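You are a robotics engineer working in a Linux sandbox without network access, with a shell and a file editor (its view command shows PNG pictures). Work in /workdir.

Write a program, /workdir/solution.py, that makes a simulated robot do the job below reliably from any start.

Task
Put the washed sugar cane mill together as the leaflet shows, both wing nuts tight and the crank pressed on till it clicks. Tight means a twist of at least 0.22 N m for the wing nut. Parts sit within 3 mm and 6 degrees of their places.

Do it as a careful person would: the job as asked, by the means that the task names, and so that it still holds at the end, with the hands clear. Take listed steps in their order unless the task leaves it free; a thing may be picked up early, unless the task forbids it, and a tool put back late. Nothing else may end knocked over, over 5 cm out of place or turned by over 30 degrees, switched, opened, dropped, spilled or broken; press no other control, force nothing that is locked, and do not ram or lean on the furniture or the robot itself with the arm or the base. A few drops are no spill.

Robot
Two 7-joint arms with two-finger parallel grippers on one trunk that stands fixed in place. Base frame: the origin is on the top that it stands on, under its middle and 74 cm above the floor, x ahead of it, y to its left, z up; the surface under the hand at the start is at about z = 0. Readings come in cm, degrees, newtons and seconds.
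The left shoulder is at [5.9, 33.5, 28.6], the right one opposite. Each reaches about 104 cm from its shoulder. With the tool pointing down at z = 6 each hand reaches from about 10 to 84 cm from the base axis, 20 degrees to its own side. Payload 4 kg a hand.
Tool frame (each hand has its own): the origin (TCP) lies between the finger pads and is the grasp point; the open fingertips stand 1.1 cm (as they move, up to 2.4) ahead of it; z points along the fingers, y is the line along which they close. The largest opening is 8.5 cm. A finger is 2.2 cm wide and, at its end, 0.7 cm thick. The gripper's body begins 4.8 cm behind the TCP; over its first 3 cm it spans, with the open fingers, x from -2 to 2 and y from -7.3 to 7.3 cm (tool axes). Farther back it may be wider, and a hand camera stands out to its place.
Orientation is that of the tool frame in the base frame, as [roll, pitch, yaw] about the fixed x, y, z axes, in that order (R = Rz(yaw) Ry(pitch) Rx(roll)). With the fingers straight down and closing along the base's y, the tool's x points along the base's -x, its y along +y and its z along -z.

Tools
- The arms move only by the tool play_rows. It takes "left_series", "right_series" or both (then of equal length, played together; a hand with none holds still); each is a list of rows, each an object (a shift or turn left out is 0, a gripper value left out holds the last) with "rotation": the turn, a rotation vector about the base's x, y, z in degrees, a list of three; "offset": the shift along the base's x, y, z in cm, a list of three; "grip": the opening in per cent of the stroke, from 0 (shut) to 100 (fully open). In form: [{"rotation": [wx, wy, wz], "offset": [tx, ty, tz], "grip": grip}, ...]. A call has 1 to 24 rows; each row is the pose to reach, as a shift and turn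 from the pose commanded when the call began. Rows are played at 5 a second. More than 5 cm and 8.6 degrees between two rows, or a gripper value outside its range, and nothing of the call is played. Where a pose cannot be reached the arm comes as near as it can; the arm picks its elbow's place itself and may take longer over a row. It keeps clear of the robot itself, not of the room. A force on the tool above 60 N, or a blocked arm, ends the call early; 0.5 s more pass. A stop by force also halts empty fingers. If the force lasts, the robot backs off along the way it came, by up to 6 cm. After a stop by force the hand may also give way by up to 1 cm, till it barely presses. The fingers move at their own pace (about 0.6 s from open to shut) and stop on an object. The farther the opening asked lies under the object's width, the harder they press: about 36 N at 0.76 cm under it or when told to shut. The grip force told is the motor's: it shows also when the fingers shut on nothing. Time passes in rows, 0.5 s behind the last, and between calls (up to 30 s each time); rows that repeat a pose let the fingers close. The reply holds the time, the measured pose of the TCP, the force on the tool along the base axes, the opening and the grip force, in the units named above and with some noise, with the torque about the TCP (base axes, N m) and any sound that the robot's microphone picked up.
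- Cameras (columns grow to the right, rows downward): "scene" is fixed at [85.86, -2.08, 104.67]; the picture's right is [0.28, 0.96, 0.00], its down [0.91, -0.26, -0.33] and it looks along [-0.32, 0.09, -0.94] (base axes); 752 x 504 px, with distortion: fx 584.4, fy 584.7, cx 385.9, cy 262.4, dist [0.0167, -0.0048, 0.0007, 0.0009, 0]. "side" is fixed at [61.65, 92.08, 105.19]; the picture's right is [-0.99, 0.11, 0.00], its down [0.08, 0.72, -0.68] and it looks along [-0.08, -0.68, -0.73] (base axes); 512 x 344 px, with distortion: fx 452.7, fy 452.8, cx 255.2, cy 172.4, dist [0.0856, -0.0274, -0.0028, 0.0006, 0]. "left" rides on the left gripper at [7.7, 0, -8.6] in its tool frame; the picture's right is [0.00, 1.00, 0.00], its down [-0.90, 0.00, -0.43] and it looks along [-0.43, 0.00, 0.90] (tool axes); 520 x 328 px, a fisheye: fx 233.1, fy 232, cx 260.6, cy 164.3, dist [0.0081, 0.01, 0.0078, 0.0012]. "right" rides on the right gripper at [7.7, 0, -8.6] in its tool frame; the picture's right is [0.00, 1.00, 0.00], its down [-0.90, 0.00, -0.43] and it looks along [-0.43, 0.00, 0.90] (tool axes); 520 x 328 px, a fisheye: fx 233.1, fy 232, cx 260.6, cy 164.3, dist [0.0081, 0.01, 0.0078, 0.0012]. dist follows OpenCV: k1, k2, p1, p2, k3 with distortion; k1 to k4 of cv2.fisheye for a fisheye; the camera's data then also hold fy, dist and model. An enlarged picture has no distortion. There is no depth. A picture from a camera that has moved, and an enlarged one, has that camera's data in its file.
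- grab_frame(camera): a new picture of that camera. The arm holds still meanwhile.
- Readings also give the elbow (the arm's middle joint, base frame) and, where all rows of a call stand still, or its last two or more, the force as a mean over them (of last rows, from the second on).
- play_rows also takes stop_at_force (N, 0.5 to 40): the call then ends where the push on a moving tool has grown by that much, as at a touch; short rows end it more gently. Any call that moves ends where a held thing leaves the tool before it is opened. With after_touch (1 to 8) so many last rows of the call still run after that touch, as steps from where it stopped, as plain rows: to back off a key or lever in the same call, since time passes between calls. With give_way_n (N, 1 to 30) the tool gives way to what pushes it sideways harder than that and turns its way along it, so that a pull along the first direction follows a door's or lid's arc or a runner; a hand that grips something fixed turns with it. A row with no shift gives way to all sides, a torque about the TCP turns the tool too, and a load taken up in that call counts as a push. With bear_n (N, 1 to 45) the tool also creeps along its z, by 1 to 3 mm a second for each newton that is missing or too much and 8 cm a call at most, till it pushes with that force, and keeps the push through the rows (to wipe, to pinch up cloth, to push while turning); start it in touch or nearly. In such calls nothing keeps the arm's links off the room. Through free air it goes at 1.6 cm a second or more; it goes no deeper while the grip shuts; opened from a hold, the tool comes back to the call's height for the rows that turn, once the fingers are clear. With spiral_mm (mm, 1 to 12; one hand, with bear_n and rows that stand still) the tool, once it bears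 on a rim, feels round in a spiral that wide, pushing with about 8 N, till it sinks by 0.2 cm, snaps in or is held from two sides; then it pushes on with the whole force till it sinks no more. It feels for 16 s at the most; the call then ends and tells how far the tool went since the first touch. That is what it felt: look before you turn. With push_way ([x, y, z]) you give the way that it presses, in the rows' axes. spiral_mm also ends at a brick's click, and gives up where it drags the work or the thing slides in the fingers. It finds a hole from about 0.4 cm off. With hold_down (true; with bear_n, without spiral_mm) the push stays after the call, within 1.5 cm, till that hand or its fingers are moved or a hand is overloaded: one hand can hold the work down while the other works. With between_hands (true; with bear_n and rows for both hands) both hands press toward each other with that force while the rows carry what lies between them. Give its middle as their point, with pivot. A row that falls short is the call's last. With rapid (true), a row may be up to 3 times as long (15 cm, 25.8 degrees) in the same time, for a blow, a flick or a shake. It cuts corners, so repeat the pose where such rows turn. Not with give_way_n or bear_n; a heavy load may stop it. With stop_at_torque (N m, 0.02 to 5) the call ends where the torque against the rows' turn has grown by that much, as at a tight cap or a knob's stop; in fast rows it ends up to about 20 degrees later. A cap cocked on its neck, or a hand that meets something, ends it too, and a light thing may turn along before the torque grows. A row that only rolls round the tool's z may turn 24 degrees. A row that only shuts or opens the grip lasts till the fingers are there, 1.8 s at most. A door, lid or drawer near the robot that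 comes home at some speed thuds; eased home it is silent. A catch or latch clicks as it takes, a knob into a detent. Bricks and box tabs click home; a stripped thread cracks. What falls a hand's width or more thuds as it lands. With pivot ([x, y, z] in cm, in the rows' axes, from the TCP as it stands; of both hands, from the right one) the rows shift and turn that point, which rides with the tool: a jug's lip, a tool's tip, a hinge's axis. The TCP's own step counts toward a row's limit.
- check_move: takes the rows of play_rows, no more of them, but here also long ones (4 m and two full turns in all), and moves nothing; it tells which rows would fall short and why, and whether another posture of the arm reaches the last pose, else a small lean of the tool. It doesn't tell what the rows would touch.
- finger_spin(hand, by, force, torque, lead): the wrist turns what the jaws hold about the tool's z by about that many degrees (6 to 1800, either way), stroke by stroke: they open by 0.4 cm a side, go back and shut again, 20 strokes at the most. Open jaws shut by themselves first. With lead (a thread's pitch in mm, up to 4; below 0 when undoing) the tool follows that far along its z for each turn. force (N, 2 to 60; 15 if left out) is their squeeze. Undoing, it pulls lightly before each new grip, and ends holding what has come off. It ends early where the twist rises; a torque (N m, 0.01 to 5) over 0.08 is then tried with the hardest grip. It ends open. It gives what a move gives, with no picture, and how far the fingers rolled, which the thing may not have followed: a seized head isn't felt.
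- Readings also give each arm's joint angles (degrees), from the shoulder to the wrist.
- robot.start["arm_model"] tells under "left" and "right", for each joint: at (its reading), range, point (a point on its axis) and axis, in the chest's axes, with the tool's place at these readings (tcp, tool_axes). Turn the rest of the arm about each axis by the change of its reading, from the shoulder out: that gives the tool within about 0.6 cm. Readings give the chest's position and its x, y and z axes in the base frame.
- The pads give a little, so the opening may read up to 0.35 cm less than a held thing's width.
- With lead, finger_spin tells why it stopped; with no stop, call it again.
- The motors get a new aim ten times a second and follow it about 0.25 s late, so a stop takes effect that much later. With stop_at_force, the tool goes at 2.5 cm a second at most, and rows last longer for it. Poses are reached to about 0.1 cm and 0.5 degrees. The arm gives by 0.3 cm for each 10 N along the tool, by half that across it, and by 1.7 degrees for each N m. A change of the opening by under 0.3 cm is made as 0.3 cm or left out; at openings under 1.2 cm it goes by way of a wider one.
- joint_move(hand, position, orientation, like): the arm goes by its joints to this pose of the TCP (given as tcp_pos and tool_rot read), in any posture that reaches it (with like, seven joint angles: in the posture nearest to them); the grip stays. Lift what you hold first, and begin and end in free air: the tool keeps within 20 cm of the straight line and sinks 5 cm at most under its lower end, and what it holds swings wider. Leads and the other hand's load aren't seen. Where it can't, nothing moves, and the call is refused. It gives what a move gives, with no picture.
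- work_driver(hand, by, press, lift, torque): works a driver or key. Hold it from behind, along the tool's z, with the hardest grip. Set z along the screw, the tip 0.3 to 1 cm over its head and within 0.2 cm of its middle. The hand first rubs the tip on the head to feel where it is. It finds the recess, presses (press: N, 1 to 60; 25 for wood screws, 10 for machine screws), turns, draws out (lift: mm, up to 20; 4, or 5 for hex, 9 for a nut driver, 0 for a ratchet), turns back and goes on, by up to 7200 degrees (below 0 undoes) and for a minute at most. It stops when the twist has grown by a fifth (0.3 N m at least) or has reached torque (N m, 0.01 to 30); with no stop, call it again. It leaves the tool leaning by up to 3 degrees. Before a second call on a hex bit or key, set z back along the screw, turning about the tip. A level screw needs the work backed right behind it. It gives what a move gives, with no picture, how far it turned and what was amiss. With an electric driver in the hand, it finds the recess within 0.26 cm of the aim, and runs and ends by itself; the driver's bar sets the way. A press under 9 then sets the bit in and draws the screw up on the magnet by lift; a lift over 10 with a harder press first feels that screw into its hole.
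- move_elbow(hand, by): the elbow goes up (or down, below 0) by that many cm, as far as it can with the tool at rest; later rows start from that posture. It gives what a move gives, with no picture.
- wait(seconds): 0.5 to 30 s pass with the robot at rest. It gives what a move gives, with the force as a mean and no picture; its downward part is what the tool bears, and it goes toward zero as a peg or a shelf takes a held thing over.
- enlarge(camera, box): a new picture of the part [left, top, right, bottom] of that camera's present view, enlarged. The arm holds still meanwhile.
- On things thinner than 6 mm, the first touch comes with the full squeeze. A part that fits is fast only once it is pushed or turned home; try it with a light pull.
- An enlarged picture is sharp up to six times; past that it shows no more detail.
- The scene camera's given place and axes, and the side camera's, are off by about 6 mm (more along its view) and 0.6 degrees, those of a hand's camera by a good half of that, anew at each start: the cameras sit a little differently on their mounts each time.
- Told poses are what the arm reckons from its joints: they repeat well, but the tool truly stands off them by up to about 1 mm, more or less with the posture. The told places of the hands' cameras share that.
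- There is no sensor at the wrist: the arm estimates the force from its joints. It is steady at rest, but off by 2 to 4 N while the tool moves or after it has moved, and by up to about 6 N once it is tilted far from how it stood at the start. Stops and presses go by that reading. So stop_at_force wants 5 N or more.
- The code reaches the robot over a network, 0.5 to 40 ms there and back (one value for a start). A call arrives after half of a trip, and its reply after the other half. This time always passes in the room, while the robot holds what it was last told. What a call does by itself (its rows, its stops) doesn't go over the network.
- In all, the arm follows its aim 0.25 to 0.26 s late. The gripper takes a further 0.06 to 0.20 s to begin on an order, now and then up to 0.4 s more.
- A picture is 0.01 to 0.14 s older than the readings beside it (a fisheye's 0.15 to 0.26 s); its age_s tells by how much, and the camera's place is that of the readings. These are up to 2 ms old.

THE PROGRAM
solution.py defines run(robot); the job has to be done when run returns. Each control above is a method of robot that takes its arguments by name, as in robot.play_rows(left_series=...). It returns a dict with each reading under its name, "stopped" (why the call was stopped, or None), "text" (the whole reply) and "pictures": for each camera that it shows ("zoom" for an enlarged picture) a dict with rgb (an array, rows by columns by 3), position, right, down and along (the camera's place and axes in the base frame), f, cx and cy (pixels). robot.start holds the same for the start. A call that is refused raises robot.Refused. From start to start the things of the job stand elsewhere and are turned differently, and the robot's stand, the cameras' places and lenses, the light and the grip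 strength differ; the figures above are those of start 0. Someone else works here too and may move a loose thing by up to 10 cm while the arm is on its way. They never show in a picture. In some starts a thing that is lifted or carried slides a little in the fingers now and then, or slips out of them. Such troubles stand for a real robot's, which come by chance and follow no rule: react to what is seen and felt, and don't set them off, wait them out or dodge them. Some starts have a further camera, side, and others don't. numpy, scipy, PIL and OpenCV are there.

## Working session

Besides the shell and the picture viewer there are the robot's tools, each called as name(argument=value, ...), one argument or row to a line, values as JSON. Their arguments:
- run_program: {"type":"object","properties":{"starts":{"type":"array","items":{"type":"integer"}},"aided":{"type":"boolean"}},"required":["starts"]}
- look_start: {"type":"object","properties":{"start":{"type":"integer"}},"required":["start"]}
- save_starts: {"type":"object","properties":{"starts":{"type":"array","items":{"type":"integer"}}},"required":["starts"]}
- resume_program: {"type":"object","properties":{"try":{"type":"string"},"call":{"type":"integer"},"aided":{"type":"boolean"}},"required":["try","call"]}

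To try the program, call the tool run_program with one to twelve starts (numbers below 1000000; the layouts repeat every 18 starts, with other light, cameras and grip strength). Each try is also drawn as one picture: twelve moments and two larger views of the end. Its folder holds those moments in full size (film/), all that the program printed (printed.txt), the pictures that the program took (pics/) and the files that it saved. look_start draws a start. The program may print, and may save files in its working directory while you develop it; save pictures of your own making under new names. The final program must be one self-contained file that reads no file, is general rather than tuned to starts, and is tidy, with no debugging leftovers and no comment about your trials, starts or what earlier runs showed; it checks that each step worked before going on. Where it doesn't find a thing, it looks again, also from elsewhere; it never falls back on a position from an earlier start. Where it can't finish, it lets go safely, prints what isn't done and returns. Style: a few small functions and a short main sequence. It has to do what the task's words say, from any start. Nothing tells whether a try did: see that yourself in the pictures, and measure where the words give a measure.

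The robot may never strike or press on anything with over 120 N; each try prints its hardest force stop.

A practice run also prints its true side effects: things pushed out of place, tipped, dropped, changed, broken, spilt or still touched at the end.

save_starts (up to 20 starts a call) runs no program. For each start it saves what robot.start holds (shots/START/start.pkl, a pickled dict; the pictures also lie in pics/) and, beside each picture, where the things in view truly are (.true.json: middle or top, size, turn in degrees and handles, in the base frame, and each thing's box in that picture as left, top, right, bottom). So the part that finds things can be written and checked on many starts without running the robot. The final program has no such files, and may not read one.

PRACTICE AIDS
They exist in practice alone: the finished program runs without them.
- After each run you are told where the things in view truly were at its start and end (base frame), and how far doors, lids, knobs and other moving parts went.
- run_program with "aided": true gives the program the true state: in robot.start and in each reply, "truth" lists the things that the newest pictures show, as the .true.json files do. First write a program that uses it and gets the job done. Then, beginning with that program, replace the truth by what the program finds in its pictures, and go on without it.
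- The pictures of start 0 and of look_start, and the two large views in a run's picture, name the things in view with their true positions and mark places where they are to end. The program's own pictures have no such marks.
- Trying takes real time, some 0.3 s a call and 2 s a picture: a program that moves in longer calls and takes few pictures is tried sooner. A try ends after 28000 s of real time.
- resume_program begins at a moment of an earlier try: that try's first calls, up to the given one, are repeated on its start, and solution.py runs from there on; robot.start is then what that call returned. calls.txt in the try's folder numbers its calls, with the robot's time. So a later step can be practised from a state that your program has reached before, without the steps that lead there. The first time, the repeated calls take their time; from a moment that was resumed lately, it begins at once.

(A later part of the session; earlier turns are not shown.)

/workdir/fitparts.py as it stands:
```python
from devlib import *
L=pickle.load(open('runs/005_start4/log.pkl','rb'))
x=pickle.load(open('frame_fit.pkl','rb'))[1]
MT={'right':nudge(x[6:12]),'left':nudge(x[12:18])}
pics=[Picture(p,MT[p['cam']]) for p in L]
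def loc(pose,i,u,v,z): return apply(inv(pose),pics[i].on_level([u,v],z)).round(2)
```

View /tmp/a.png

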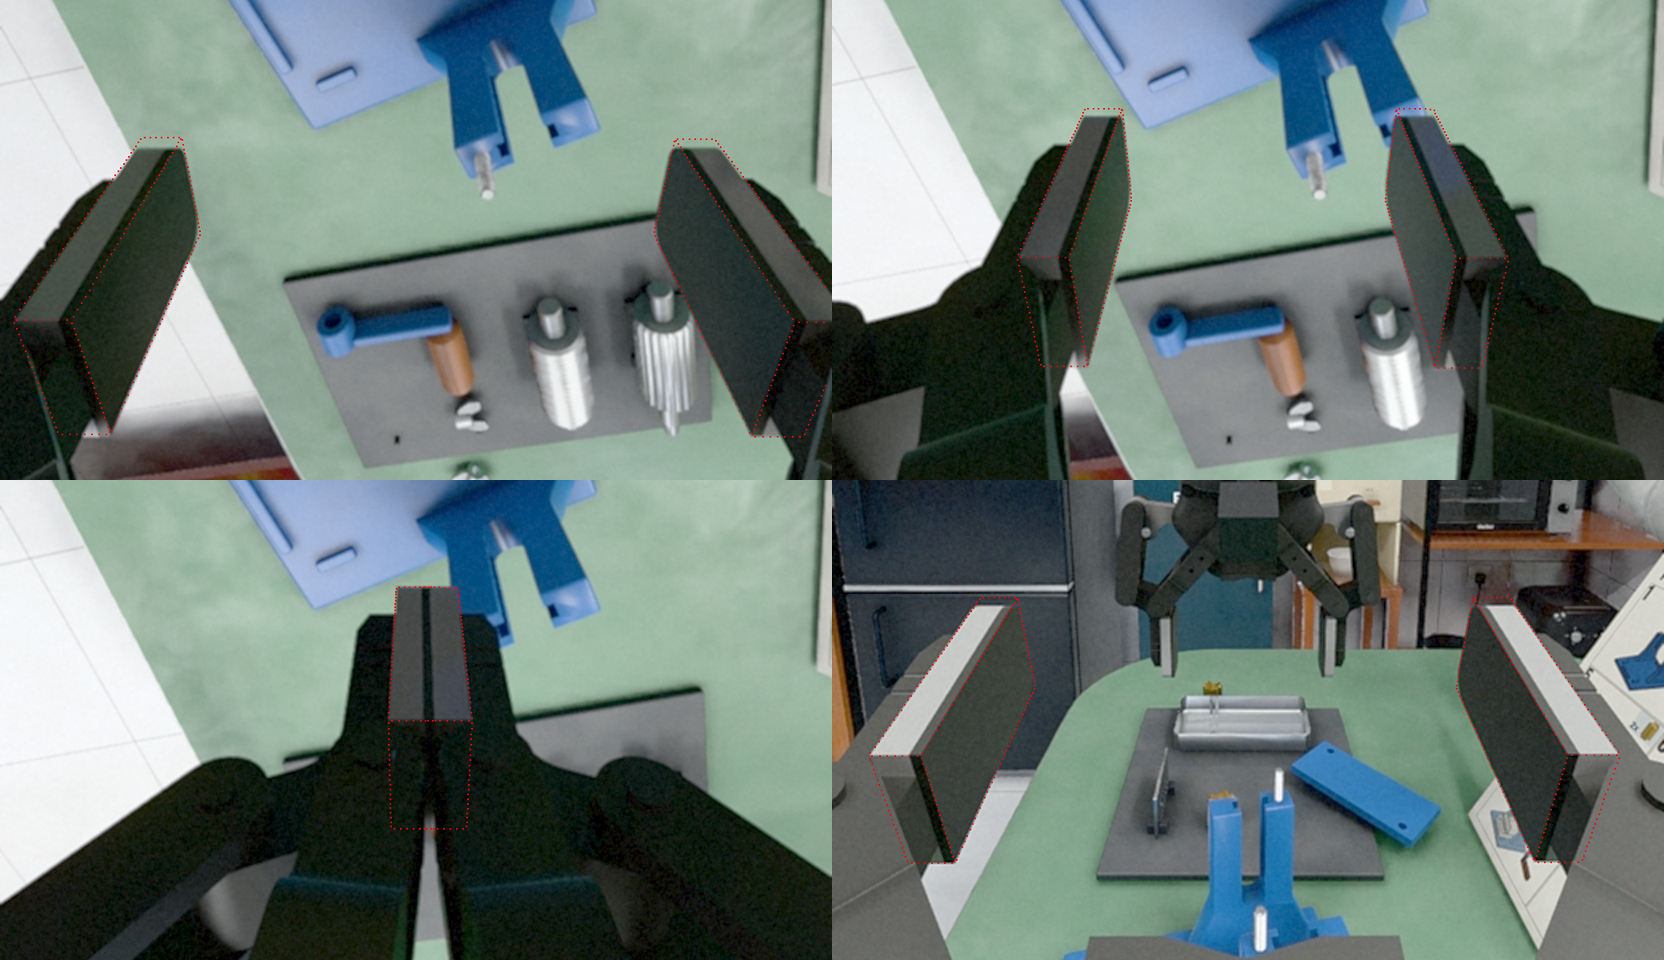

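```bash
cd /workdir && ls -la && cat src/a_geometry.py && cat src/c_vision.py
```

```text
total 76
drwxr-xr-x  8 agent agent 4096 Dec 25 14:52 .
drwxr-xr-x 22 root  root  4096 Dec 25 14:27 ..
drwxr-xr-x  2 agent agent 4096 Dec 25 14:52 __pycache__
-rw-r--r--  1 agent agent 3224 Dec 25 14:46 devlib.py
-rw-r--r--  1 agent agent 5235 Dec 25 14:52 explib.py
-rw-r--r--  1 agent agent 2429 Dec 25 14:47 fitframe.py
-rw-r--r--  1 agent agent  293 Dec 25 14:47 fitparts.py
-rw-r--r--  1 agent agent 1320 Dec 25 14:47 frame_fit.pkl
-rw-r--r--  1 agent agent  433 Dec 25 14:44 meas.py
-rw-r--r--  1 agent agent  798 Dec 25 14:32 mont.py
drwxr-xr-x  2 agent agent 4096 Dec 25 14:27 pics
drwxr-xr-x  8 agent agent 4096 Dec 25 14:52 runs
drwxr-xr-x 20 agent agent 4096 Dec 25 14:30 shots
-rw-r--r--  1 agent agent 1548 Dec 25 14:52 solution.py
drwxr-xr-x  2 agent agent 4096 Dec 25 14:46 src
drwxr-xr-x  3 agent agent 4096 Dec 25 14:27 start0
-rw-r--r--  1 agent agent  379 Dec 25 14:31 tr.py
import itertools

import cv2
import numpy as np
from scipy.spatial import ConvexHull
from scipy.spatial.transform import Rotation

# ---------------------------------------------------------------- poses (4 x 4, cm, degrees)

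X, Y, Z = np.eye(3)


def unit(v):
    v = np.asarray(v, float)
    return v / np.linalg.norm(v, axis=-1, keepdims=True)


def shift(x=0.0, y=0.0, z=0.0):
    pose = np.eye(4)
    pose[:3, 3] = x, y, z
    return pose


def turn(rotvec):
    pose = np.eye(4)
    pose[:3, :3] = Rotation.from_rotvec(np.asarray(rotvec, float), degrees=True).as_matrix()
    return pose


def nudge(six):
    """The pose of a shift and a rotation vector."""
    return shift(*six[:3]) @ turn(six[3:])


def axes(origin, y, z):
    """The pose at origin with the given z axis and with its y axis nearest to y."""
    z = unit(z)
    x = unit(np.cross(y, z))
    pose = shift(*origin)
    pose[:3, :3] = np.c_[x, np.cross(z, x), z]
    return pose


def inv(pose):
    return np.linalg.inv(pose)


def apply(pose, points):
    return np.asarray(points, float) @ pose[:3, :3].T + pose[:3, 3]


def rotvec_of(pose):
    return Rotation.from_matrix(pose[:3, :3]).as_rotvec(degrees=True)


def gap(a, b):
    """Distance and angle between two poses."""
    step = inv(a) @ b
    return np.linalg.norm(step[:3, 3]), np.linalg.norm(rotvec_of(step))


def yaw_of(vector):
    return np.degrees(np.arctan2(vector[1], vector[0]))


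# ---------------------------------------------------------------- shapes made of convex solids

def box(xs, ys, zs, bevel=0.0):
    corners = np.array(list(itertools.product(sorted(xs), sorted(ys), sorted(zs))), float)
    if not bevel:
        return corners
    outward = np.sign(corners - corners.mean(0))
    arcs = unit([v for v in itertools.product((0, 1), repeat=3) if 0 < sum(v) < 3])
    return ((corners - outward * bevel)[:, None] + bevel * outward[:, None] * arcs).reshape(-1, 3)


def prism(outline, axis, span):
    """The outline, given in the two other axes, drawn out along one axis."""
    return np.vstack([np.insert(np.array(outline, float), axis, end, axis=1) for end in span])


def lathe(profile, axis=2, centre=(0.0, 0.0), sides=24):
    """A round body from (place along the axis, radius) pairs."""
    angle = np.arange(sides) * 2 * np.pi / sides
    ring = np.c_[np.cos(angle), np.sin(angle)] * 2 / (1 + np.cos(np.pi / sides))
    return np.vstack([np.insert(ring * radius + centre, axis, at, axis=1) for at, radius in profile])


class Shape:
    """A union of convex solids, with points strewn along its edges.

    Of a smooth solid only the outline counts as an edge. Marks are lines drawn on the
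    surface, as (points, normal).
    """

    def __init__(self, sharp=(), smooth=(), marks=(), spacing=0.2):
        self.solids = [np.asarray(s, float) for s in (*sharp, *smooth)]
        self.planes, rows = [], []
        for index, corners in enumerate(self.solids):
            hull = ConvexHull(corners)
            self.planes.append(np.unique(hull.equations.round(6), axis=0))
            for face, side in np.argwhere(hull.neighbors > np.arange(len(hull.neighbors))[:, None]):
                n1, n2 = hull.equations[[face, hull.neighbors[face, side]], :3]
                if n1 @ n2 < 0.9999:
                    a, b = corners[np.delete(hull.simplices[face], side)]
                    rows += self._strew(a, b, n1, n2, index < len(sharp) and n1 @ n2 < 0.6, spacing)
        rows = np.array(rows)
        self.all_planes = np.vstack(self.planes)
        self.first_plane = np.cumsum([0] + [len(p) for p in self.planes[:-1]])
        point, n1, n2 = rows[:, :3], rows[:, 6:9], rows[:, 9:12]
        rows = rows[(self.distance(point + 0.02 * n1 - 0.004 * n2) > 0)
                    & (self.distance(point + 0.02 * n2 - 0.004 * n1) > 0)]
        drawn = [row for line, normal in marks for a, b in zip(line, line[1:])
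                 for row in self._strew(np.array(a, float), np.array(b, float), normal, normal, True, spacing)]
        self.edges = np.vstack([rows, *drawn])
        self.corners = np.vstack(self.solids)
        self.corners = self.corners[ConvexHull(self.corners).vertices]
        self.centre = (self.corners.min(0) + self.corners.max(0)) / 2
        self.radius = np.linalg.norm(self.corners - self.centre, axis=1).max()

    @staticmethod
    def _strew(a, b, n1, n2, crease, spacing):
        length = np.linalg.norm(b - a)
        count = max(1, round(length / spacing))
        return [np.r_[a + (b - a) * (k + 0.5) / count, (b - a) / length, n1, n2, crease, length / count / spacing]
                for k in range(count)]

    def distance(self, points):
        """A lower bound of each point's distance from the shape; below 0 inside."""
        heights = points @ self.all_planes[:, :3].T + self.all_planes[:, 3]
        return np.maximum.reduceat(heights, self.first_plane, axis=1).min(1)

    def hides(self, eye, points, margin=-0.01):
        """Which of the points lie in or behind the shape, grown by margin, as seen from eye."""
        height = self.all_planes[:, :3] @ eye + self.all_planes[:, 3] - margin
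        slope = (points - eye) @ self.all_planes[:, :3].T
        crossing = -height / np.where(np.abs(slope) < 1e-9, 1e-9, slope)
        enter = np.maximum.reduceat(np.where(slope <= -1e-9, crossing, 0), self.first_plane, axis=1)
        leave = np.minimum.reduceat(np.where(slope > -1e-9, crossing, 1), self.first_plane, axis=1)
        return (enter < leave).any(1)

    def seen_edges(self, eye, most=None):
        """The edge points in view from eye, their directions and their shares of the length."""
        sight = eye - self.edges[:, :3]
        front1 = np.einsum('ij,ij->i', sight, self.edges[:, 6:9]) > 0
        front2 = np.einsum('ij,ij->i', sight, self.edges[:, 9:12]) > 0
        rows = self.edges[(front1 != front2) | (front1 & (self.edges[:, 12] > 0))]
        if most and len(rows) > most:
            rows = rows[np.linspace(0, len(rows) - 1, most).astype(int)]
        rows = rows[~self.hides(eye, rows[:, :3])]
        return rows[:, :3], rows[:, 3:6], rows[:, 13]
# ---------------------------------------------------------------- fitting shapes to pictures


class Picture:
    """An undistorted picture. Its pose is the told one; mount corrects that."""

    def __init__(self, data, mount):
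        self.rgb = data['rgb']
        self.told = shift(*data['position'])
        self.told[:3, :3] = Rotation.from_matrix(np.c_[data['right'], data['down'], data['along']]).as_matrix()
        self.mount = mount
        self.f, self.middle = data['f'], np.array([data['cx'], data['cy']])
        self.size = np.array(self.rgb.shape[1::-1])
        self.screens = []
        colour = cv2.GaussianBlur(self.rgb.astype(np.float32), (0, 0), 0.8)
        total = colour.sum(2)
        self.bright = total / 3
        red, green, blue = cv2.split(colour / (total[..., None] + 40))
        self.layers = cv2.merge([np.sqrt(self.bright + 4) * 0.1, (blue - green) * 1.5, (red - green) * 1.5])

    @property
    def pose(self):
        return self.told @ self.mount

    def project(self, points, pose=None):
        local = apply(inv(self.pose if pose is None else pose), points)
        return local[..., :2] / np.maximum(local[..., 2:], 0.1) * self.f + self.middle

    def on_level(self, pixels, height):
        """Where the rays of these pixels meet the level plane at that height."""
        flat = (np.asarray(pixels, float) - self.middle) / self.f
        rays = np.insert(flat, 2, 1.0, axis=-1) @ self.pose[:3, :3].T
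        return self.pose[:3, 3] + rays * (height - self.pose[2, 3]) / np.minimum(rays[..., 2:], -1e-3)

    def holds(self, pixels, border=3):
        return ((pixels >= border) & (pixels < self.size - 1 - border)).all(-1)

    def edges(self, shape, pose, screens=(), most=None):
        """Edge points of a placed shape that this picture shows: points, pixels, normals, weights."""
        eye = self.pose[:3, 3]
        points, directions, weights = shape.seen_edges(apply(inv(pose), eye), most)
        world = apply(pose, points)
        pixels = self.project(world)
        keep = self.holds(pixels)
        for other, place, margin in (*self.screens, *screens):
            if keep.any():
                keep[keep] = ~other.hides(apply(inv(place), eye), apply(inv(place), world[keep]), margin)
        along = self.project(apply(pose, points + 0.01 * directions)) - pixels
        length = np.linalg.norm(along, axis=1) + 1e-9
        weights = weights * np.minimum(1, length * np.linalg.norm(world - eye, axis=1) / (0.01 * self.f))
        normals = along[:, ::-1] * [1, -1] / length[:, None]
        return points[keep], pixels[keep], normals[keep], weights[keep]

    def slopes(self, pixels, normals, reach):
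        """The colour slope across each edge point, at whole steps from -reach to reach."""
        steps = np.arange(-reach - 1, reach + 2)
        line = pixels[:, None] + steps[:, None] * normals[:, None]
        aside = normals[:, None, ::-1] * [1, -1]
        profile = sum(cv2.remap(self.layers, (line + k * aside).astype(np.float32), None, cv2.INTER_LINEAR,
                                borderMode=cv2.BORDER_REPLICATE) for k in (-1.5, 0, 1.5)) / 3
        return np.linalg.norm(profile[:, 2:] - profile[:, :-2], axis=2)

    def match(self, pixels, normals, reach):
        """How far along its normal each edge point finds an edge, and how clear that edge is."""
        slope = self.slopes(pixels, normals, reach + 1)
        before, here, after = slope[:, :-2], slope[:, 1:-1], slope[:, 2:]
        steps = np.arange(-reach, reach + 1)
        merit = np.where((here >= before) & (here > after), here, 0) * np.exp(-0.7 * (steps / reach) ** 2)
        row, best = np.arange(len(pixels)), merit.argmax(1)
        a, b, c = before[row, best], here[row, best], after[row, best]
        offset = steps[best] + np.clip(0.5 * (a - c) / np.minimum(a - 2 * b + c, -1e-9), -0.5, 0.5)
        return offset, np.clip((b - 0.02) / 0.06, 0, 1) * (merit[row, best] > 0)


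def fit(scene, spread, reaches):
    """Finds the numbers that lay shapes on the edges in pictures.

    scene(numbers) lists (picture, camera pose, shape, shape pose); spread holds the expected size
    of each number. Returns the numbers and the share of the edges that the pictures confirm.
    """
    spread = np.asarray(spread, float)
    numbers, share = np.zeros(len(spread)), 0.0
    for reach in reaches:
        found = []
        for picture, camera, shape, pose in scene(numbers):
            points, pixels, normals, weights = picture.edges(shape, picture.pose @ inv(camera) @ pose, most=1500)
            offset, clear = picture.match(pixels, normals, reach) if len(points) else (weights, weights)
            found.append((points, normals, (pixels * normals).sum(1) + offset, weights, clear))
        weights, clear = (np.concatenate([f[k] for f in found]) for k in (3, 4))
        if (weights * clear).sum() < 5:
            return numbers, 0.0

        def misses(trial):
            return np.concatenate([(picture.project(apply(pose, points), camera) * normals).sum(1) - goal
                                   for (picture, camera, _, pose), (points, normals, goal, _, _)
                                   in zip(scene(trial), found)])

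        miss = misses(numbers)
        slopes = np.array([misses(numbers + step) - miss for step in np.diag(spread * 0.01)]).T * 100
        scaled = numbers / spread
        for width in (1.0, 0.6, 0.4, 0.3, 0.3):
            left = miss + slopes @ (scaled - numbers / spread)
            width = max(0.7, width * reach)
            trust = weights * clear / (1 + (left / width) ** 2) ** 2 / (width + 1) ** 2
            normal = slopes.T @ (slopes * trust[:, None]) + np.eye(len(spread))
            scaled = scaled - np.linalg.solve(normal, slopes.T @ (trust * left) + scaled)
        numbers = scaled * spread
        share = (weights * clear * (np.abs(left) < 1.5)).sum() / weights.sum()
    return numbers, share
```

```bash
cd /workdir && cat explib.py && cat devlib.py && cat tr.py && cat fitframe.py && cat /tmp/f3.py; ls shots/0 shots/0/pics; ls runs
```

```text
import numpy as np, pickle, time
from scipy.spatial.transform import Rotation as Rot
def T(R=None,p=(0,0,0)):
    M=np.eye(4); M[:3,3]=p
    if R is not None: M[:3,:3]=R
    return M
def rz(a): return Rot.from_euler('z',a,degrees=True).as_matrix()
def ry(a): return Rot.from_euler('y',a,degrees=True).as_matrix()
def rx(a): return Rot.from_euler('x',a,degrees=True).as_matrix()
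def unit(v): v=np.asarray(v,float); return v/np.linalg.norm(v)
CAMP=np.array([7.7,0,-8.6]); CAMR=np.array([[0,1,0],[-0.9026,0,-0.4304],[-0.4304,0,0.9026]]).T
class Rig:
    def __init__(s,robot):
        s.r=robot; s.last=dict(robot.start); s.log=[]
    def note(s,r):
        s.last.update({k:v for k,v in r.items() if k!='pictures'}); return r
    def pose(s,h): return T(Rot.from_euler('xyz',s.last[h+'_tool_rot'],degrees=True).as_matrix(),s.last[h+'_tcp_pos'])
    def q(s,h): return np.array(s.last[h+'_joint angles'])
    def jm(s,h,M,like=None):
        kw=dict(like=list(map(float,like))) if like is not None else {}
        return s.note(s.r.joint_move(hand=h,position=M[:3,3].tolist(),orientation=Rot.from_matrix(M[:3,:3]).as_euler('xyz',degrees=True).tolist(),**kw))
    def line(s,h,M,grip=None,step=4.0,astep=8.0,**kw):
        for _ in range(4):
            P=s.pose(h); d=M[:3,3]-P[:3,3]; w=Rot.from_matrix(M[:3,:3]@P[:3,:3].T).as_rotvec(degrees=True)
            n=max(1,int(np.ceil(max(np.linalg.norm(d)/step,np.linalg.norm(w)/astep))))
            rows=[dict(offset=(d*k/n).tolist(),rotation=(w*k/n).tolist(),**({} if grip is None else dict(grip=grip))) for k in range(1,min(n,24)+1)]
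            r=s.note(s.r.play_rows(**{h+'_series':rows},**kw))
            if n<=24 or r['stopped']: return r
    def grip(s,h,g): return s.note(s.r.play_rows(**{h+'_series':[dict(grip=g)]}))
    def zoom(s,cam,z,c=None,tag=''):
        W,H={'scene':(752,504),'side':(512,344)}.get(cam,(520,328))
        c=c if c is not None else (W/2,H/2)
        r=s.r.enlarge(camera=cam,box=[c[0]-W/2/z,c[1]-H/2/z,c[0]+W/2/z,c[1]+H/2/z])
        return s.keep(cam,r['pictures']['zoom'],tag)
    def frame(s,cam,tag=''):
        r=s.r.grab_frame(camera=cam); return s.keep(cam,r['pictures'][cam],tag)
    def keep(s,cam,p,tag):
        s.log.append(dict(p,cam=cam,tag=tag,poses={h:s.pose(h) for h in('left','right')},width={h:s.last[h+'_gripper_width'] for h in('left','right')})); return p
    def save(s): pickle.dump(s.log,open('log.pkl','wb'))
def look_at(target,dist,az,el,roll=0):
    """tool pose whose camera sits at azimuth az, elevation el from target; roll 0: camera above the fingers"""
    a,e=np.radians([az,el]); v=np.array([np.cos(a)*np.cos(e),np.sin(a)*np.cos(e),np.sin(e)])
    z=-v; x=unit(np.array([-np.sin(a),np.cos(a),0.])); y=np.cross(z,x)
    C=np.c_[x,y,z]@rz(roll); R=C@CAMR.T
    return T(R,np.asarray(target)+v*dist-R@CAMP)

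class Kin:
    def __init__(s,start,h):
        m=start['arm_model'][h]; c=np.array(start['chest position'])
        s.at=np.array(m['at']); s.lim=np.array(m['range']); s.pt=np.array(m['point'])+c
        s.ax=np.array([unit(a) for a in m['axis']]); s.M=T(Rot.from_matrix(np.array(m['tool_axes']).T).as_matrix(),np.array(m['tcp'])+c)
        s.side=1 if h=='left' else -1
    def fk(s,q):
        q=np.atleast_2d(q); n=len(q); R=np.tile(np.eye(3),(n,1,1)); t=np.zeros((n,3)); P=[];A=[]
        for j in range(7):
            P.append(R@s.pt[j]+t); A.append(R@s.ax[j])
            Q=Rot.from_rotvec(np.radians(q[:,j]-s.at[j])[:,None]*s.ax[j]).as_matrix()
            t=t+np.einsum('nij,nj->ni',R,s.pt[j]-Q@s.pt[j]); R=R@Q
        return R@s.M[:3,:3],R@s.M[:3,3]+t,np.stack(P,1),np.stack(A,1)
    def ik(s,M,q0,it=40):
        q=np.array(np.atleast_2d(q0),float); M=np.broadcast_to(M,(len(q),4,4))
        for k in range(it):
            R,p,P,A=s.fk(q)
            e=np.c_[(M[:,:3,3]-p)/30,Rot.from_matrix(M[:,:3,:3]@R.transpose(0,2,1)).as_rotvec()]
            J=np.concatenate([np.cross(A,p[:,None]-P)/30,A],2)
            dq=np.degrees(J@np.linalg.solve(J.transpose(0,2,1)@J+1e-3*np.eye(6),e[...,None]))[...,0]
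            q+=dq*np.minimum(1,25/(np.abs(dq).max(1,keepdims=True)+1e-9))
            q[:,::2]=(q[:,::2]+180)%360-180
            q[:,1::2]=np.clip(q[:,1::2],s.lim[1::2,0],s.lim[1::2,1])
        return q,np.linalg.norm(e,axis=1)<2e-3
    def best(s,M,qnow):
        rng=np.random.default_rng(0)
        q0=np.array([0,25,0,90,0,60,0.])+rng.uniform(-1,1,(80,7))*[60,20,80,30,120,60,170]
        q,ok=s.ik(M,q0); R,p,P,A=s.fk(q)
        marg=np.minimum(q-s.lim[:,0],s.lim[:,1]-q).min(1)
        cost=np.abs(q-qnow).max(1)*0.1-P[:,3,2]+np.maximum(0,15-marg)*3+np.abs(q[:,4])*0.1+np.maximum(0,(30-P[:,3,1]*s.side))
        cost[~ok|(marg<3)]=1e9
        i=cost.argmin(); return q[i] if cost[i]<1e9 else None

def follow(g,K,h,M,q1):
    q0=g.q(h); n=int(np.abs(q1-q0).max()/4)+2
    R,p,_,_=K.fk(q0+np.linspace(0,1,n+1)[1:,None]*(q1-q0))
    poses=[T(a,b) for a,b in zip(R,p)]
    for i in range(0,n,24):
        P=g.pose(h)
        r=g.note(g.r.play_rows(**{h+'_series':[dict(offset=(m[:3,3]-P[:3,3]).tolist(),rotation=Rot.from_matrix(m[:3,:3]@P[:3,:3].T).as_rotvec(degrees=True).tolist()) for m in poses[i:i+24]]},rapid=True))
    print('follow',q0,q1.round(),g.q(h),r['stopped'])
    return g.line(h,M)
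import glob,pickle,json
exec(''.join(open(f).read()+'\n' for f in sorted(glob.glob('/workdir/src/[a-c]_*.py'))))
from mont import mont
def overlay(pic,items,scale=1,camera=None,crop=False):
    im=cv2.resize(pic.rgb,None,fx=scale,fy=scale,interpolation=cv2.INTER_CUBIC); allp=[]
    for shape,pose in items:
        if camera is not None: pose=pic.pose@inv(camera)@pose
        pts,px,n,w=pic.edges(shape,pose)
        allp.append(px)
        for p in px:
            u,v=((p+0.5)*scale-0.5).round().astype(int); im[v:v+1+(scale>1),u:u+1+(scale>1)]=(255,0,0)
    if crop and sum(map(len,allp)):
        a=np.vstack(allp)*scale; lo=np.maximum(a.min(0)-15,0).astype(int); hi=(a.max(0)+15).astype(int); im=im[lo[1]:hi[1],lo[0]:hi[0]]
    return im
def shape_fit(make,params,free,sight,spread,reaches,x0=None):
    """make(params)->Shape. sight(numbers)->[(pic,camera,pose)]. refines params named in free"""
    params=dict(params); x=np.zeros(len(spread)) if x0 is None else x0.copy(); spread=np.array(spread,float)
    for reach in reaches:
        S=make(params); found=[]
        # sensitivity of edge points to params: move with nearest edge of perturbed solids
        P=S.edges[:,:3]; sens=[]
        V=np.vstack(S.solids); off=np.cumsum([0]+[len(s) for s in S.solids])
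        # barycentric attachment: find vertex pair for each edge point
        att=np.zeros((len(P),3))
        for i,(p,d) in enumerate(zip(P,S.edges[:,3:6])):
            r=V-p; t=r@d; on=np.linalg.norm(r-t[:,None]*d,axis=1)<1e-6
            lo=np.where(on&(t<0))[0]; hi=np.where(on&(t>0))[0]
            if len(lo)==0 or len(hi)==0: att[i]=-1,-1,0; continue
            a=lo[t[lo].argmax()]; b=hi[t[hi].argmin()]; att[i]=a,b,-t[a]/(t[b]-t[a])
        a,b,t=att[:,0].astype(int),att[:,1].astype(int),att[:,2:]
        for k in free:
            dV=(np.vstack(make({**params,k:params[k]+1e-3},raw=True))-V)/1e-3
            sens.append((dV[a]*(1-t)+dV[b]*t)*(a>=0)[:,None])
        from scipy.spatial import cKDTree
        tree=cKDTree(P)
        for pic,cam,pose in sight(x):
            pts,px,n,w=pic.edges(S,pic.pose@inv(cam)@pose); o,c=pic.match(px,n,reach)
            found.append((pts,n,(px*n).sum(1)+o,w*c,np.array([s[tree.query(pts)[1]] for s in sens]).reshape(len(free),len(pts),3)))
        W=np.concatenate([f[3] for f in found])
        def res(y):
            return np.concatenate([(pic.project(apply(pose,f[0]+np.tensordot(y[len(x):],f[4],1)),cam)*f[1]).sum(1)-f[2] for (pic,cam,pose),f in zip(sight(y[:len(x)]),found)])
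        y=np.r_[x,np.zeros(len(free))]; sp=np.r_[spread,np.full(len(free),0.1)]; r=res(y)
        J=np.array([res(y+s)-r for s in np.diag(sp*0.01)]).T*100; z=y/sp
        for wd in (1,.6,.4,.3,.3):
            left=r+J@(z-y/sp); wd=max(.7,wd*reach); tr=W/(1+(left/wd)**2)**2/(wd+1)**2
            H=J.T@(J*tr[:,None])+np.eye(len(sp)); z=z-np.linalg.solve(H,J.T@(tr*left)+z)
        y=z*sp; x=y[:len(x)]
        for k,d in zip(free,y[len(x):]): params[k]+=d
    sd=np.sqrt(np.diag(np.linalg.inv(H)))*sp
    print('inlier',round((W*(abs(left)<1)).sum()/W.sum(),2),'median',np.median(abs(left[W>.3])).round(2),{k:(round(float(params[k]),3),round(float(s),3)) for k,s in zip(free,sd[len(x):])})
    return params,x
import json,glob,pickle
def truth(s):
    T={}
    out=[]
    for f in sorted(glob.glob(f'/workdir/shots/{s}/pics/*.true.json')):
        for t in json.load(open(f))['things']:
            k=(t['name'],tuple(t['centre']))
            if k not in T:
                T[k]=t; out.append(t)
    return out
def start(s): return pickle.load(open(f'/workdir/shots/{s}/start.pkl','rb'))
from devlib import *
L=pickle.load(open('runs/004_start4/log.pkl','rb'))
P=dict(b0=0.0,bx=7.5,by=9.25,bz=1.0,bb=0.15,xi=4.4,xo=6.2,uy=3.5,uw=3.0,uz=12.8,ub=0.1,sw=0.9,gw=1.37,gx=0.36,sz=5.2,kz=3.8,fw=4.7,fx=6.6,sx=5.3,sy=2.0,sr=0.3,st=15.2,ry=8.3,rw=0.3,rl=3.0,rz=1.5,qx=4.75,qy=-6.1,ql=1.2)
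def make(p,raw=False):
    p=type('P',(),p); sharp=[];smooth=[box((-p.bx,p.bx),(-p.by,p.by),(p.b0,p.bz),p.bb)]
    for s in (-1,1):
        xs=(s*p.xi,s*p.xo); xm=s*(p.xi+p.xo)/2
        for t in (-1,1):
            smooth.append(box(xs,(p.uy+t*(p.gw-0.0),p.uy+t*p.uw),(p.bz,p.uz),p.ub))
            for e in (-1,1):
                sharp.append(box((xm+e*p.gx,xm+e*(p.xo-p.xi)/2),(p.uy+t*p.sw,p.uy+t*(p.gw+0.15)),(p.bz,p.uz)))
            smooth.append(prism([(p.uy+t*p.sw,p.sz),(p.uy+t*p.sw*0.87,p.sz-p.sw*.5),(p.uy+t*p.sw,p.bz)],0,xs))
            smooth.append(prism([(p.uy+t*p.sw*0.87,p.sz-p.sw*.5),(p.uy+t*p.sw*0.5,p.sz-p.sw*.87),(p.uy+t*p.sw*0.5,p.bz),(p.uy+t*p.sw,p.bz)],0,xs))
            smooth.append(prism([(p.uy,p.sz-p.sw),(p.uy+t*p.sw*0.5,p.sz-p.sw*.87),(p.uy+t*p.sw*0.5,p.bz),(p.uy,p.bz)],0,xs))
        smooth.append(np.vstack([box(xs,(p.uy-p.uw,p.uy+p.uw),(p.bz,p.kz)),box((s*p.xi,s*p.fx),(p.uy-p.fw,p.uy+p.fw),(p.bz-.1,p.bz))]))
        smooth.append(lathe([(p.uz,p.sr),(p.st-0.1,p.sr),(p.st,p.sr-0.1)],2,(s*p.sx,p.uy-s*p.sy)))
        smooth.append(box((-p.rl,p.rl),(s*p.ry-p.rw,s*p.ry+p.rw),(p.bz-.1,p.rz),0.08))
        smooth.append(box((s*p.qx-p.rw,s*p.qx+p.rw),(p.qy-p.ql,p.qy+p.ql),(p.bz-.1,p.rz),0.08))
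    return sharp+smooth if raw else Shape(sharp,smooth,spacing=0.25)
pics=[Picture(p,np.eye(4)) for p in L]
idx=[1,3,5,7,8,9,10,11,13,15,16,17,18]
F0=shift(52.2,-6.7,0)@turn(Z*102)
def sight(x):
    out=[]
    for k,i in enumerate(idx):
        m=nudge(x[6:12]) if L[i]['cam']=='right' else nudge(x[12:18])
        out.append((pics[i],shift(*x[18+3*k:21+3*k])@pics[i].told@m,F0@nudge(x[:6])))
    return out
spread=[.2,.2,.05,.1,.1,1]+[.3,.3,.3,.4,.4,.4]*2+[.03]*(3*len(idx))
if __name__=='__main__':
    P,x=shape_fit(make,P,[],sight,spread,[20,14,10,6])
    print(x[:18].round(2))
    P,x=shape_fit(make,P,[k for k in P if k not in('bb','ub','bx','by','st')],sight,spread,[8,6,5,4,3,3,2],x)
    print(x[:18].round(2)); print(x[18:].reshape(-1,3).round(2))
    S=make(P); pickle.dump((P,x),open('/tmp/frame.pkl','wb'))
    mont([overlay(p,[(S,pose)],1,cam) for p,cam,pose in sight(x)][1:13],'/tmp/a.png',4)
import sys; sys.path.insert(0,'/workdir')
from fitparts import *
def run(name,make,P,free,idx,pose0,sp=(.2,.2,.1,1,1,1),reaches=(12,8,6,4,3,3,2,2)):
    def sight(x): return [(pics[i],shift(*x[6+3*k:9+3*k])@pics[i].pose,pose0@nudge(x[:6])) for k,i in enumerate(idx)]
    spread=list(sp)+[.03]*3*len(idx)
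    P,x=shape_fit(make,P,[],sight,spread,reaches[:3])
    P,x=shape_fit(make,P,free,sight,spread,reaches[3:],x); print(name,x[:6].round(2))
    S=make(P); return [overlay(p,[(S,pose)],2,cam,True) for p,cam,pose in sight(x)]
def rr(a,b,r,n=6): return [(sx*(a-r)+r*np.cos(t),sy*(b-r)+r*np.sin(t)) for k,(sx,sy) in enumerate([(1,1),(-1,1),(-1,-1),(1,-1)]) for t in np.linspace(k*np.pi/2,(k+1)*np.pi/2,n)]
def pan(p,raw=False):
    p=type('P',(),p)
    sharp=[np.vstack([prism(rr(p.a,p.b,p.r),2,(p.h,p.k)),prism(rr(p.a-p.d,p.b-p.d,p.r-.3),2,(0,))])]
    sharp+=[box((s*p.xi,s*4.0),(p.y+t*p.g,p.y+t*(p.g+p.t)),(2,2.21)) for s in(-1,1) for t in(-1,1)]
    return sharp if raw else Shape(sharp,spacing=.1)
def block(p,raw=False):
    p=type('P',(),p); sharp=[]
    ys=np.linspace(-1,1,7)*p.c; zs=1.6-p.d*(1-np.linspace(-1,1,7)**2)
    for k in range(6): sharp.append(prism([(ys[k],zs[k]),(ys[k+1],zs[k+1]),(ys[k+1],-zs[k+1]),(ys[k],-zs[k])],0,(-p.a,p.a)))
    for s in(-1,1):
        sharp.append(box((-p.a,p.a),(s*p.c,s*p.w),(-p.h,p.h)))
        sharp.append(box((-p.t,p.t),(s*.7,s*p.r),(-p.rh,p.rh)))
    return sharp if raw else Shape(sharp,spacing=.05)
def roller(p,raw=False):
    p=type('P',(),p)
    s=[lathe([(-p.b,p.R),(p.b,p.R)],0,sides=32),lathe([(-p.e,p.r-p.c),(-p.e+p.c,p.r),(p.f,p.r)],0)]
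    if p.tip>p.f+.5: s.append(lathe([(p.f-.1,p.tr),(p.tip-p.tc,p.tr),(p.tip,p.tr-p.td)],0))
    return s if raw else Shape([],s,spacing=.1)
def crank(p,raw=False):
    p=type('P',(),p)
    s=[lathe([(0,p.R-.1),(.1,p.R),(p.h-.1,p.R),(p.h,p.R-.1)],0,sides=32),box((p.a0,p.a1),(-p.aw,p.aw),(-p.al,0),.25),
       lathe([(p.g0,p.gr-.55),(p.g0+.2,p.gr-.25),(p.g0+.55,p.gr),(p.g1-.55,p.gr),(p.g1-.2,p.gr-.2),(p.g1,p.gr-.55)],0,(0,-p.gl),32)]
    return s if raw else Shape([],s,spacing=.1)
def nut(p,raw=False):
    p=type('P',(),p)
    w=[(.55,p.z0-.05),(p.x1,p.z1),(p.x2,p.z2),(p.x3,p.z3),(p.x4,p.z4),(p.x5,p.z5),(p.x6,p.z6),(p.x7,p.z7),(p.x8,1.2)]
    s=[lathe([(0,p.R),(p.h,p.R2)],2,sides=32)]+[prism([(k*x,z) for x,z in w],1,(-p.t,p.t)) for k in(-1,1)]
    return s if raw else Shape(s,spacing=.04)
o=[]
o+=run('pan',pan,dict(a=4.1,b=7.5,r=.85,h=2.2,k=.4,d=.35,xi=3.35,y=-3.5,g=.22,t=.26),['a','b','r','k','d','xi','y','g','t'],[0,1,2,3,4,11],shift(50.5,-40.3,.8)@turn(Z*90))[2:5:2]
o+=run('block',block,dict(c=.62,d=.3,a=.9,w=.77,h=1.6,t=.27,r=1.2,rh=1.6),['c','d','a','w','h','t','r','rh'],[8,11],shift(52.5,-31.1,2.4)@turn(Z*112),reaches=(20,12,8,6,4,3,3,2))[:1]
o+=run('lower',roller,dict(b=4,R=1.95,e=6.3,r=.74,c=.05,f=6.3,tip=0),['b','R','e','r'],[12,13],shift(47.5,25.5,2.8)@turn(Z*89))[:1]
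o+=run('drive',roller,dict(b=4,R=1.95,e=6.3,r=.74,c=.05,f=7.4,tip=9.1,tr=.6,tc=.18,td=.12),['b','R','e','r','f','tip','tr','tc','td'],[13,14,15],shift(40,25.5,2.8)@turn(Z*90))[1:3]
o+=run('crank',crank,dict(R=1.3,h=2.35,a0=1.25,a1=2.15,aw=.9,al=8.4,g0=2.15,g1=8.6,gr=1.3,gl=7.5),['R','h','a0','a1','aw','al','g0','g1','gr','gl'],[16,17,18],axes([62.8,17.95,2.1],Z*-1,X)@np.eye(4))[:2]
o+=run('nut',nut,dict(R=.74,R2=.72,h=1.2,t=.18,z0=.3,x1=1.11,z1=.43,x2=1.79,z2=1.44,x3=1.8,z3=1.62,x4=1.73,z4=2.05,x5=1.62,z5=2.17,x6=1.43,z6=2.2,x7=.95,z7=2.08,x8=.55),['R','R2','h','t','z0','x1','z1','x2','z2','x3','x4','z4','x5','z5','z6','x7','z7','x8'],[19,20],axes(np.array([55.3,31.5,1.6])-1.1*np.array([np.cos(np.radians(-177)),np.sin(np.radians(-177)),0]),Z,[np.cos(np.radians(-177)),np.sin(np.radians(-177)),0]),sp=(.2,.2,.2,3,3,3),reaches=(20,12,8,5,4,3,3,2))
o=[cv2.resize(i,None,fx=min(1,600/max(i.shape)),fy=min(1,600/max(i.shape)),interpolation=cv2.INTER_AREA) for i in o]
mont(o,'/tmp/a.png',4)
shots/0:
pics
start.pkl

shots/0/pics:
000_left.json
000_left.png
000_left.true.json
000_right.json
000_right.png
000_right.true.json
000_scene.json
000_scene.png
000_scene.true.json
000_side.json
000_side.png
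000_side.true.json
002_start15
003_start4
004_start4
005_start4
006_start4
007_start4
```

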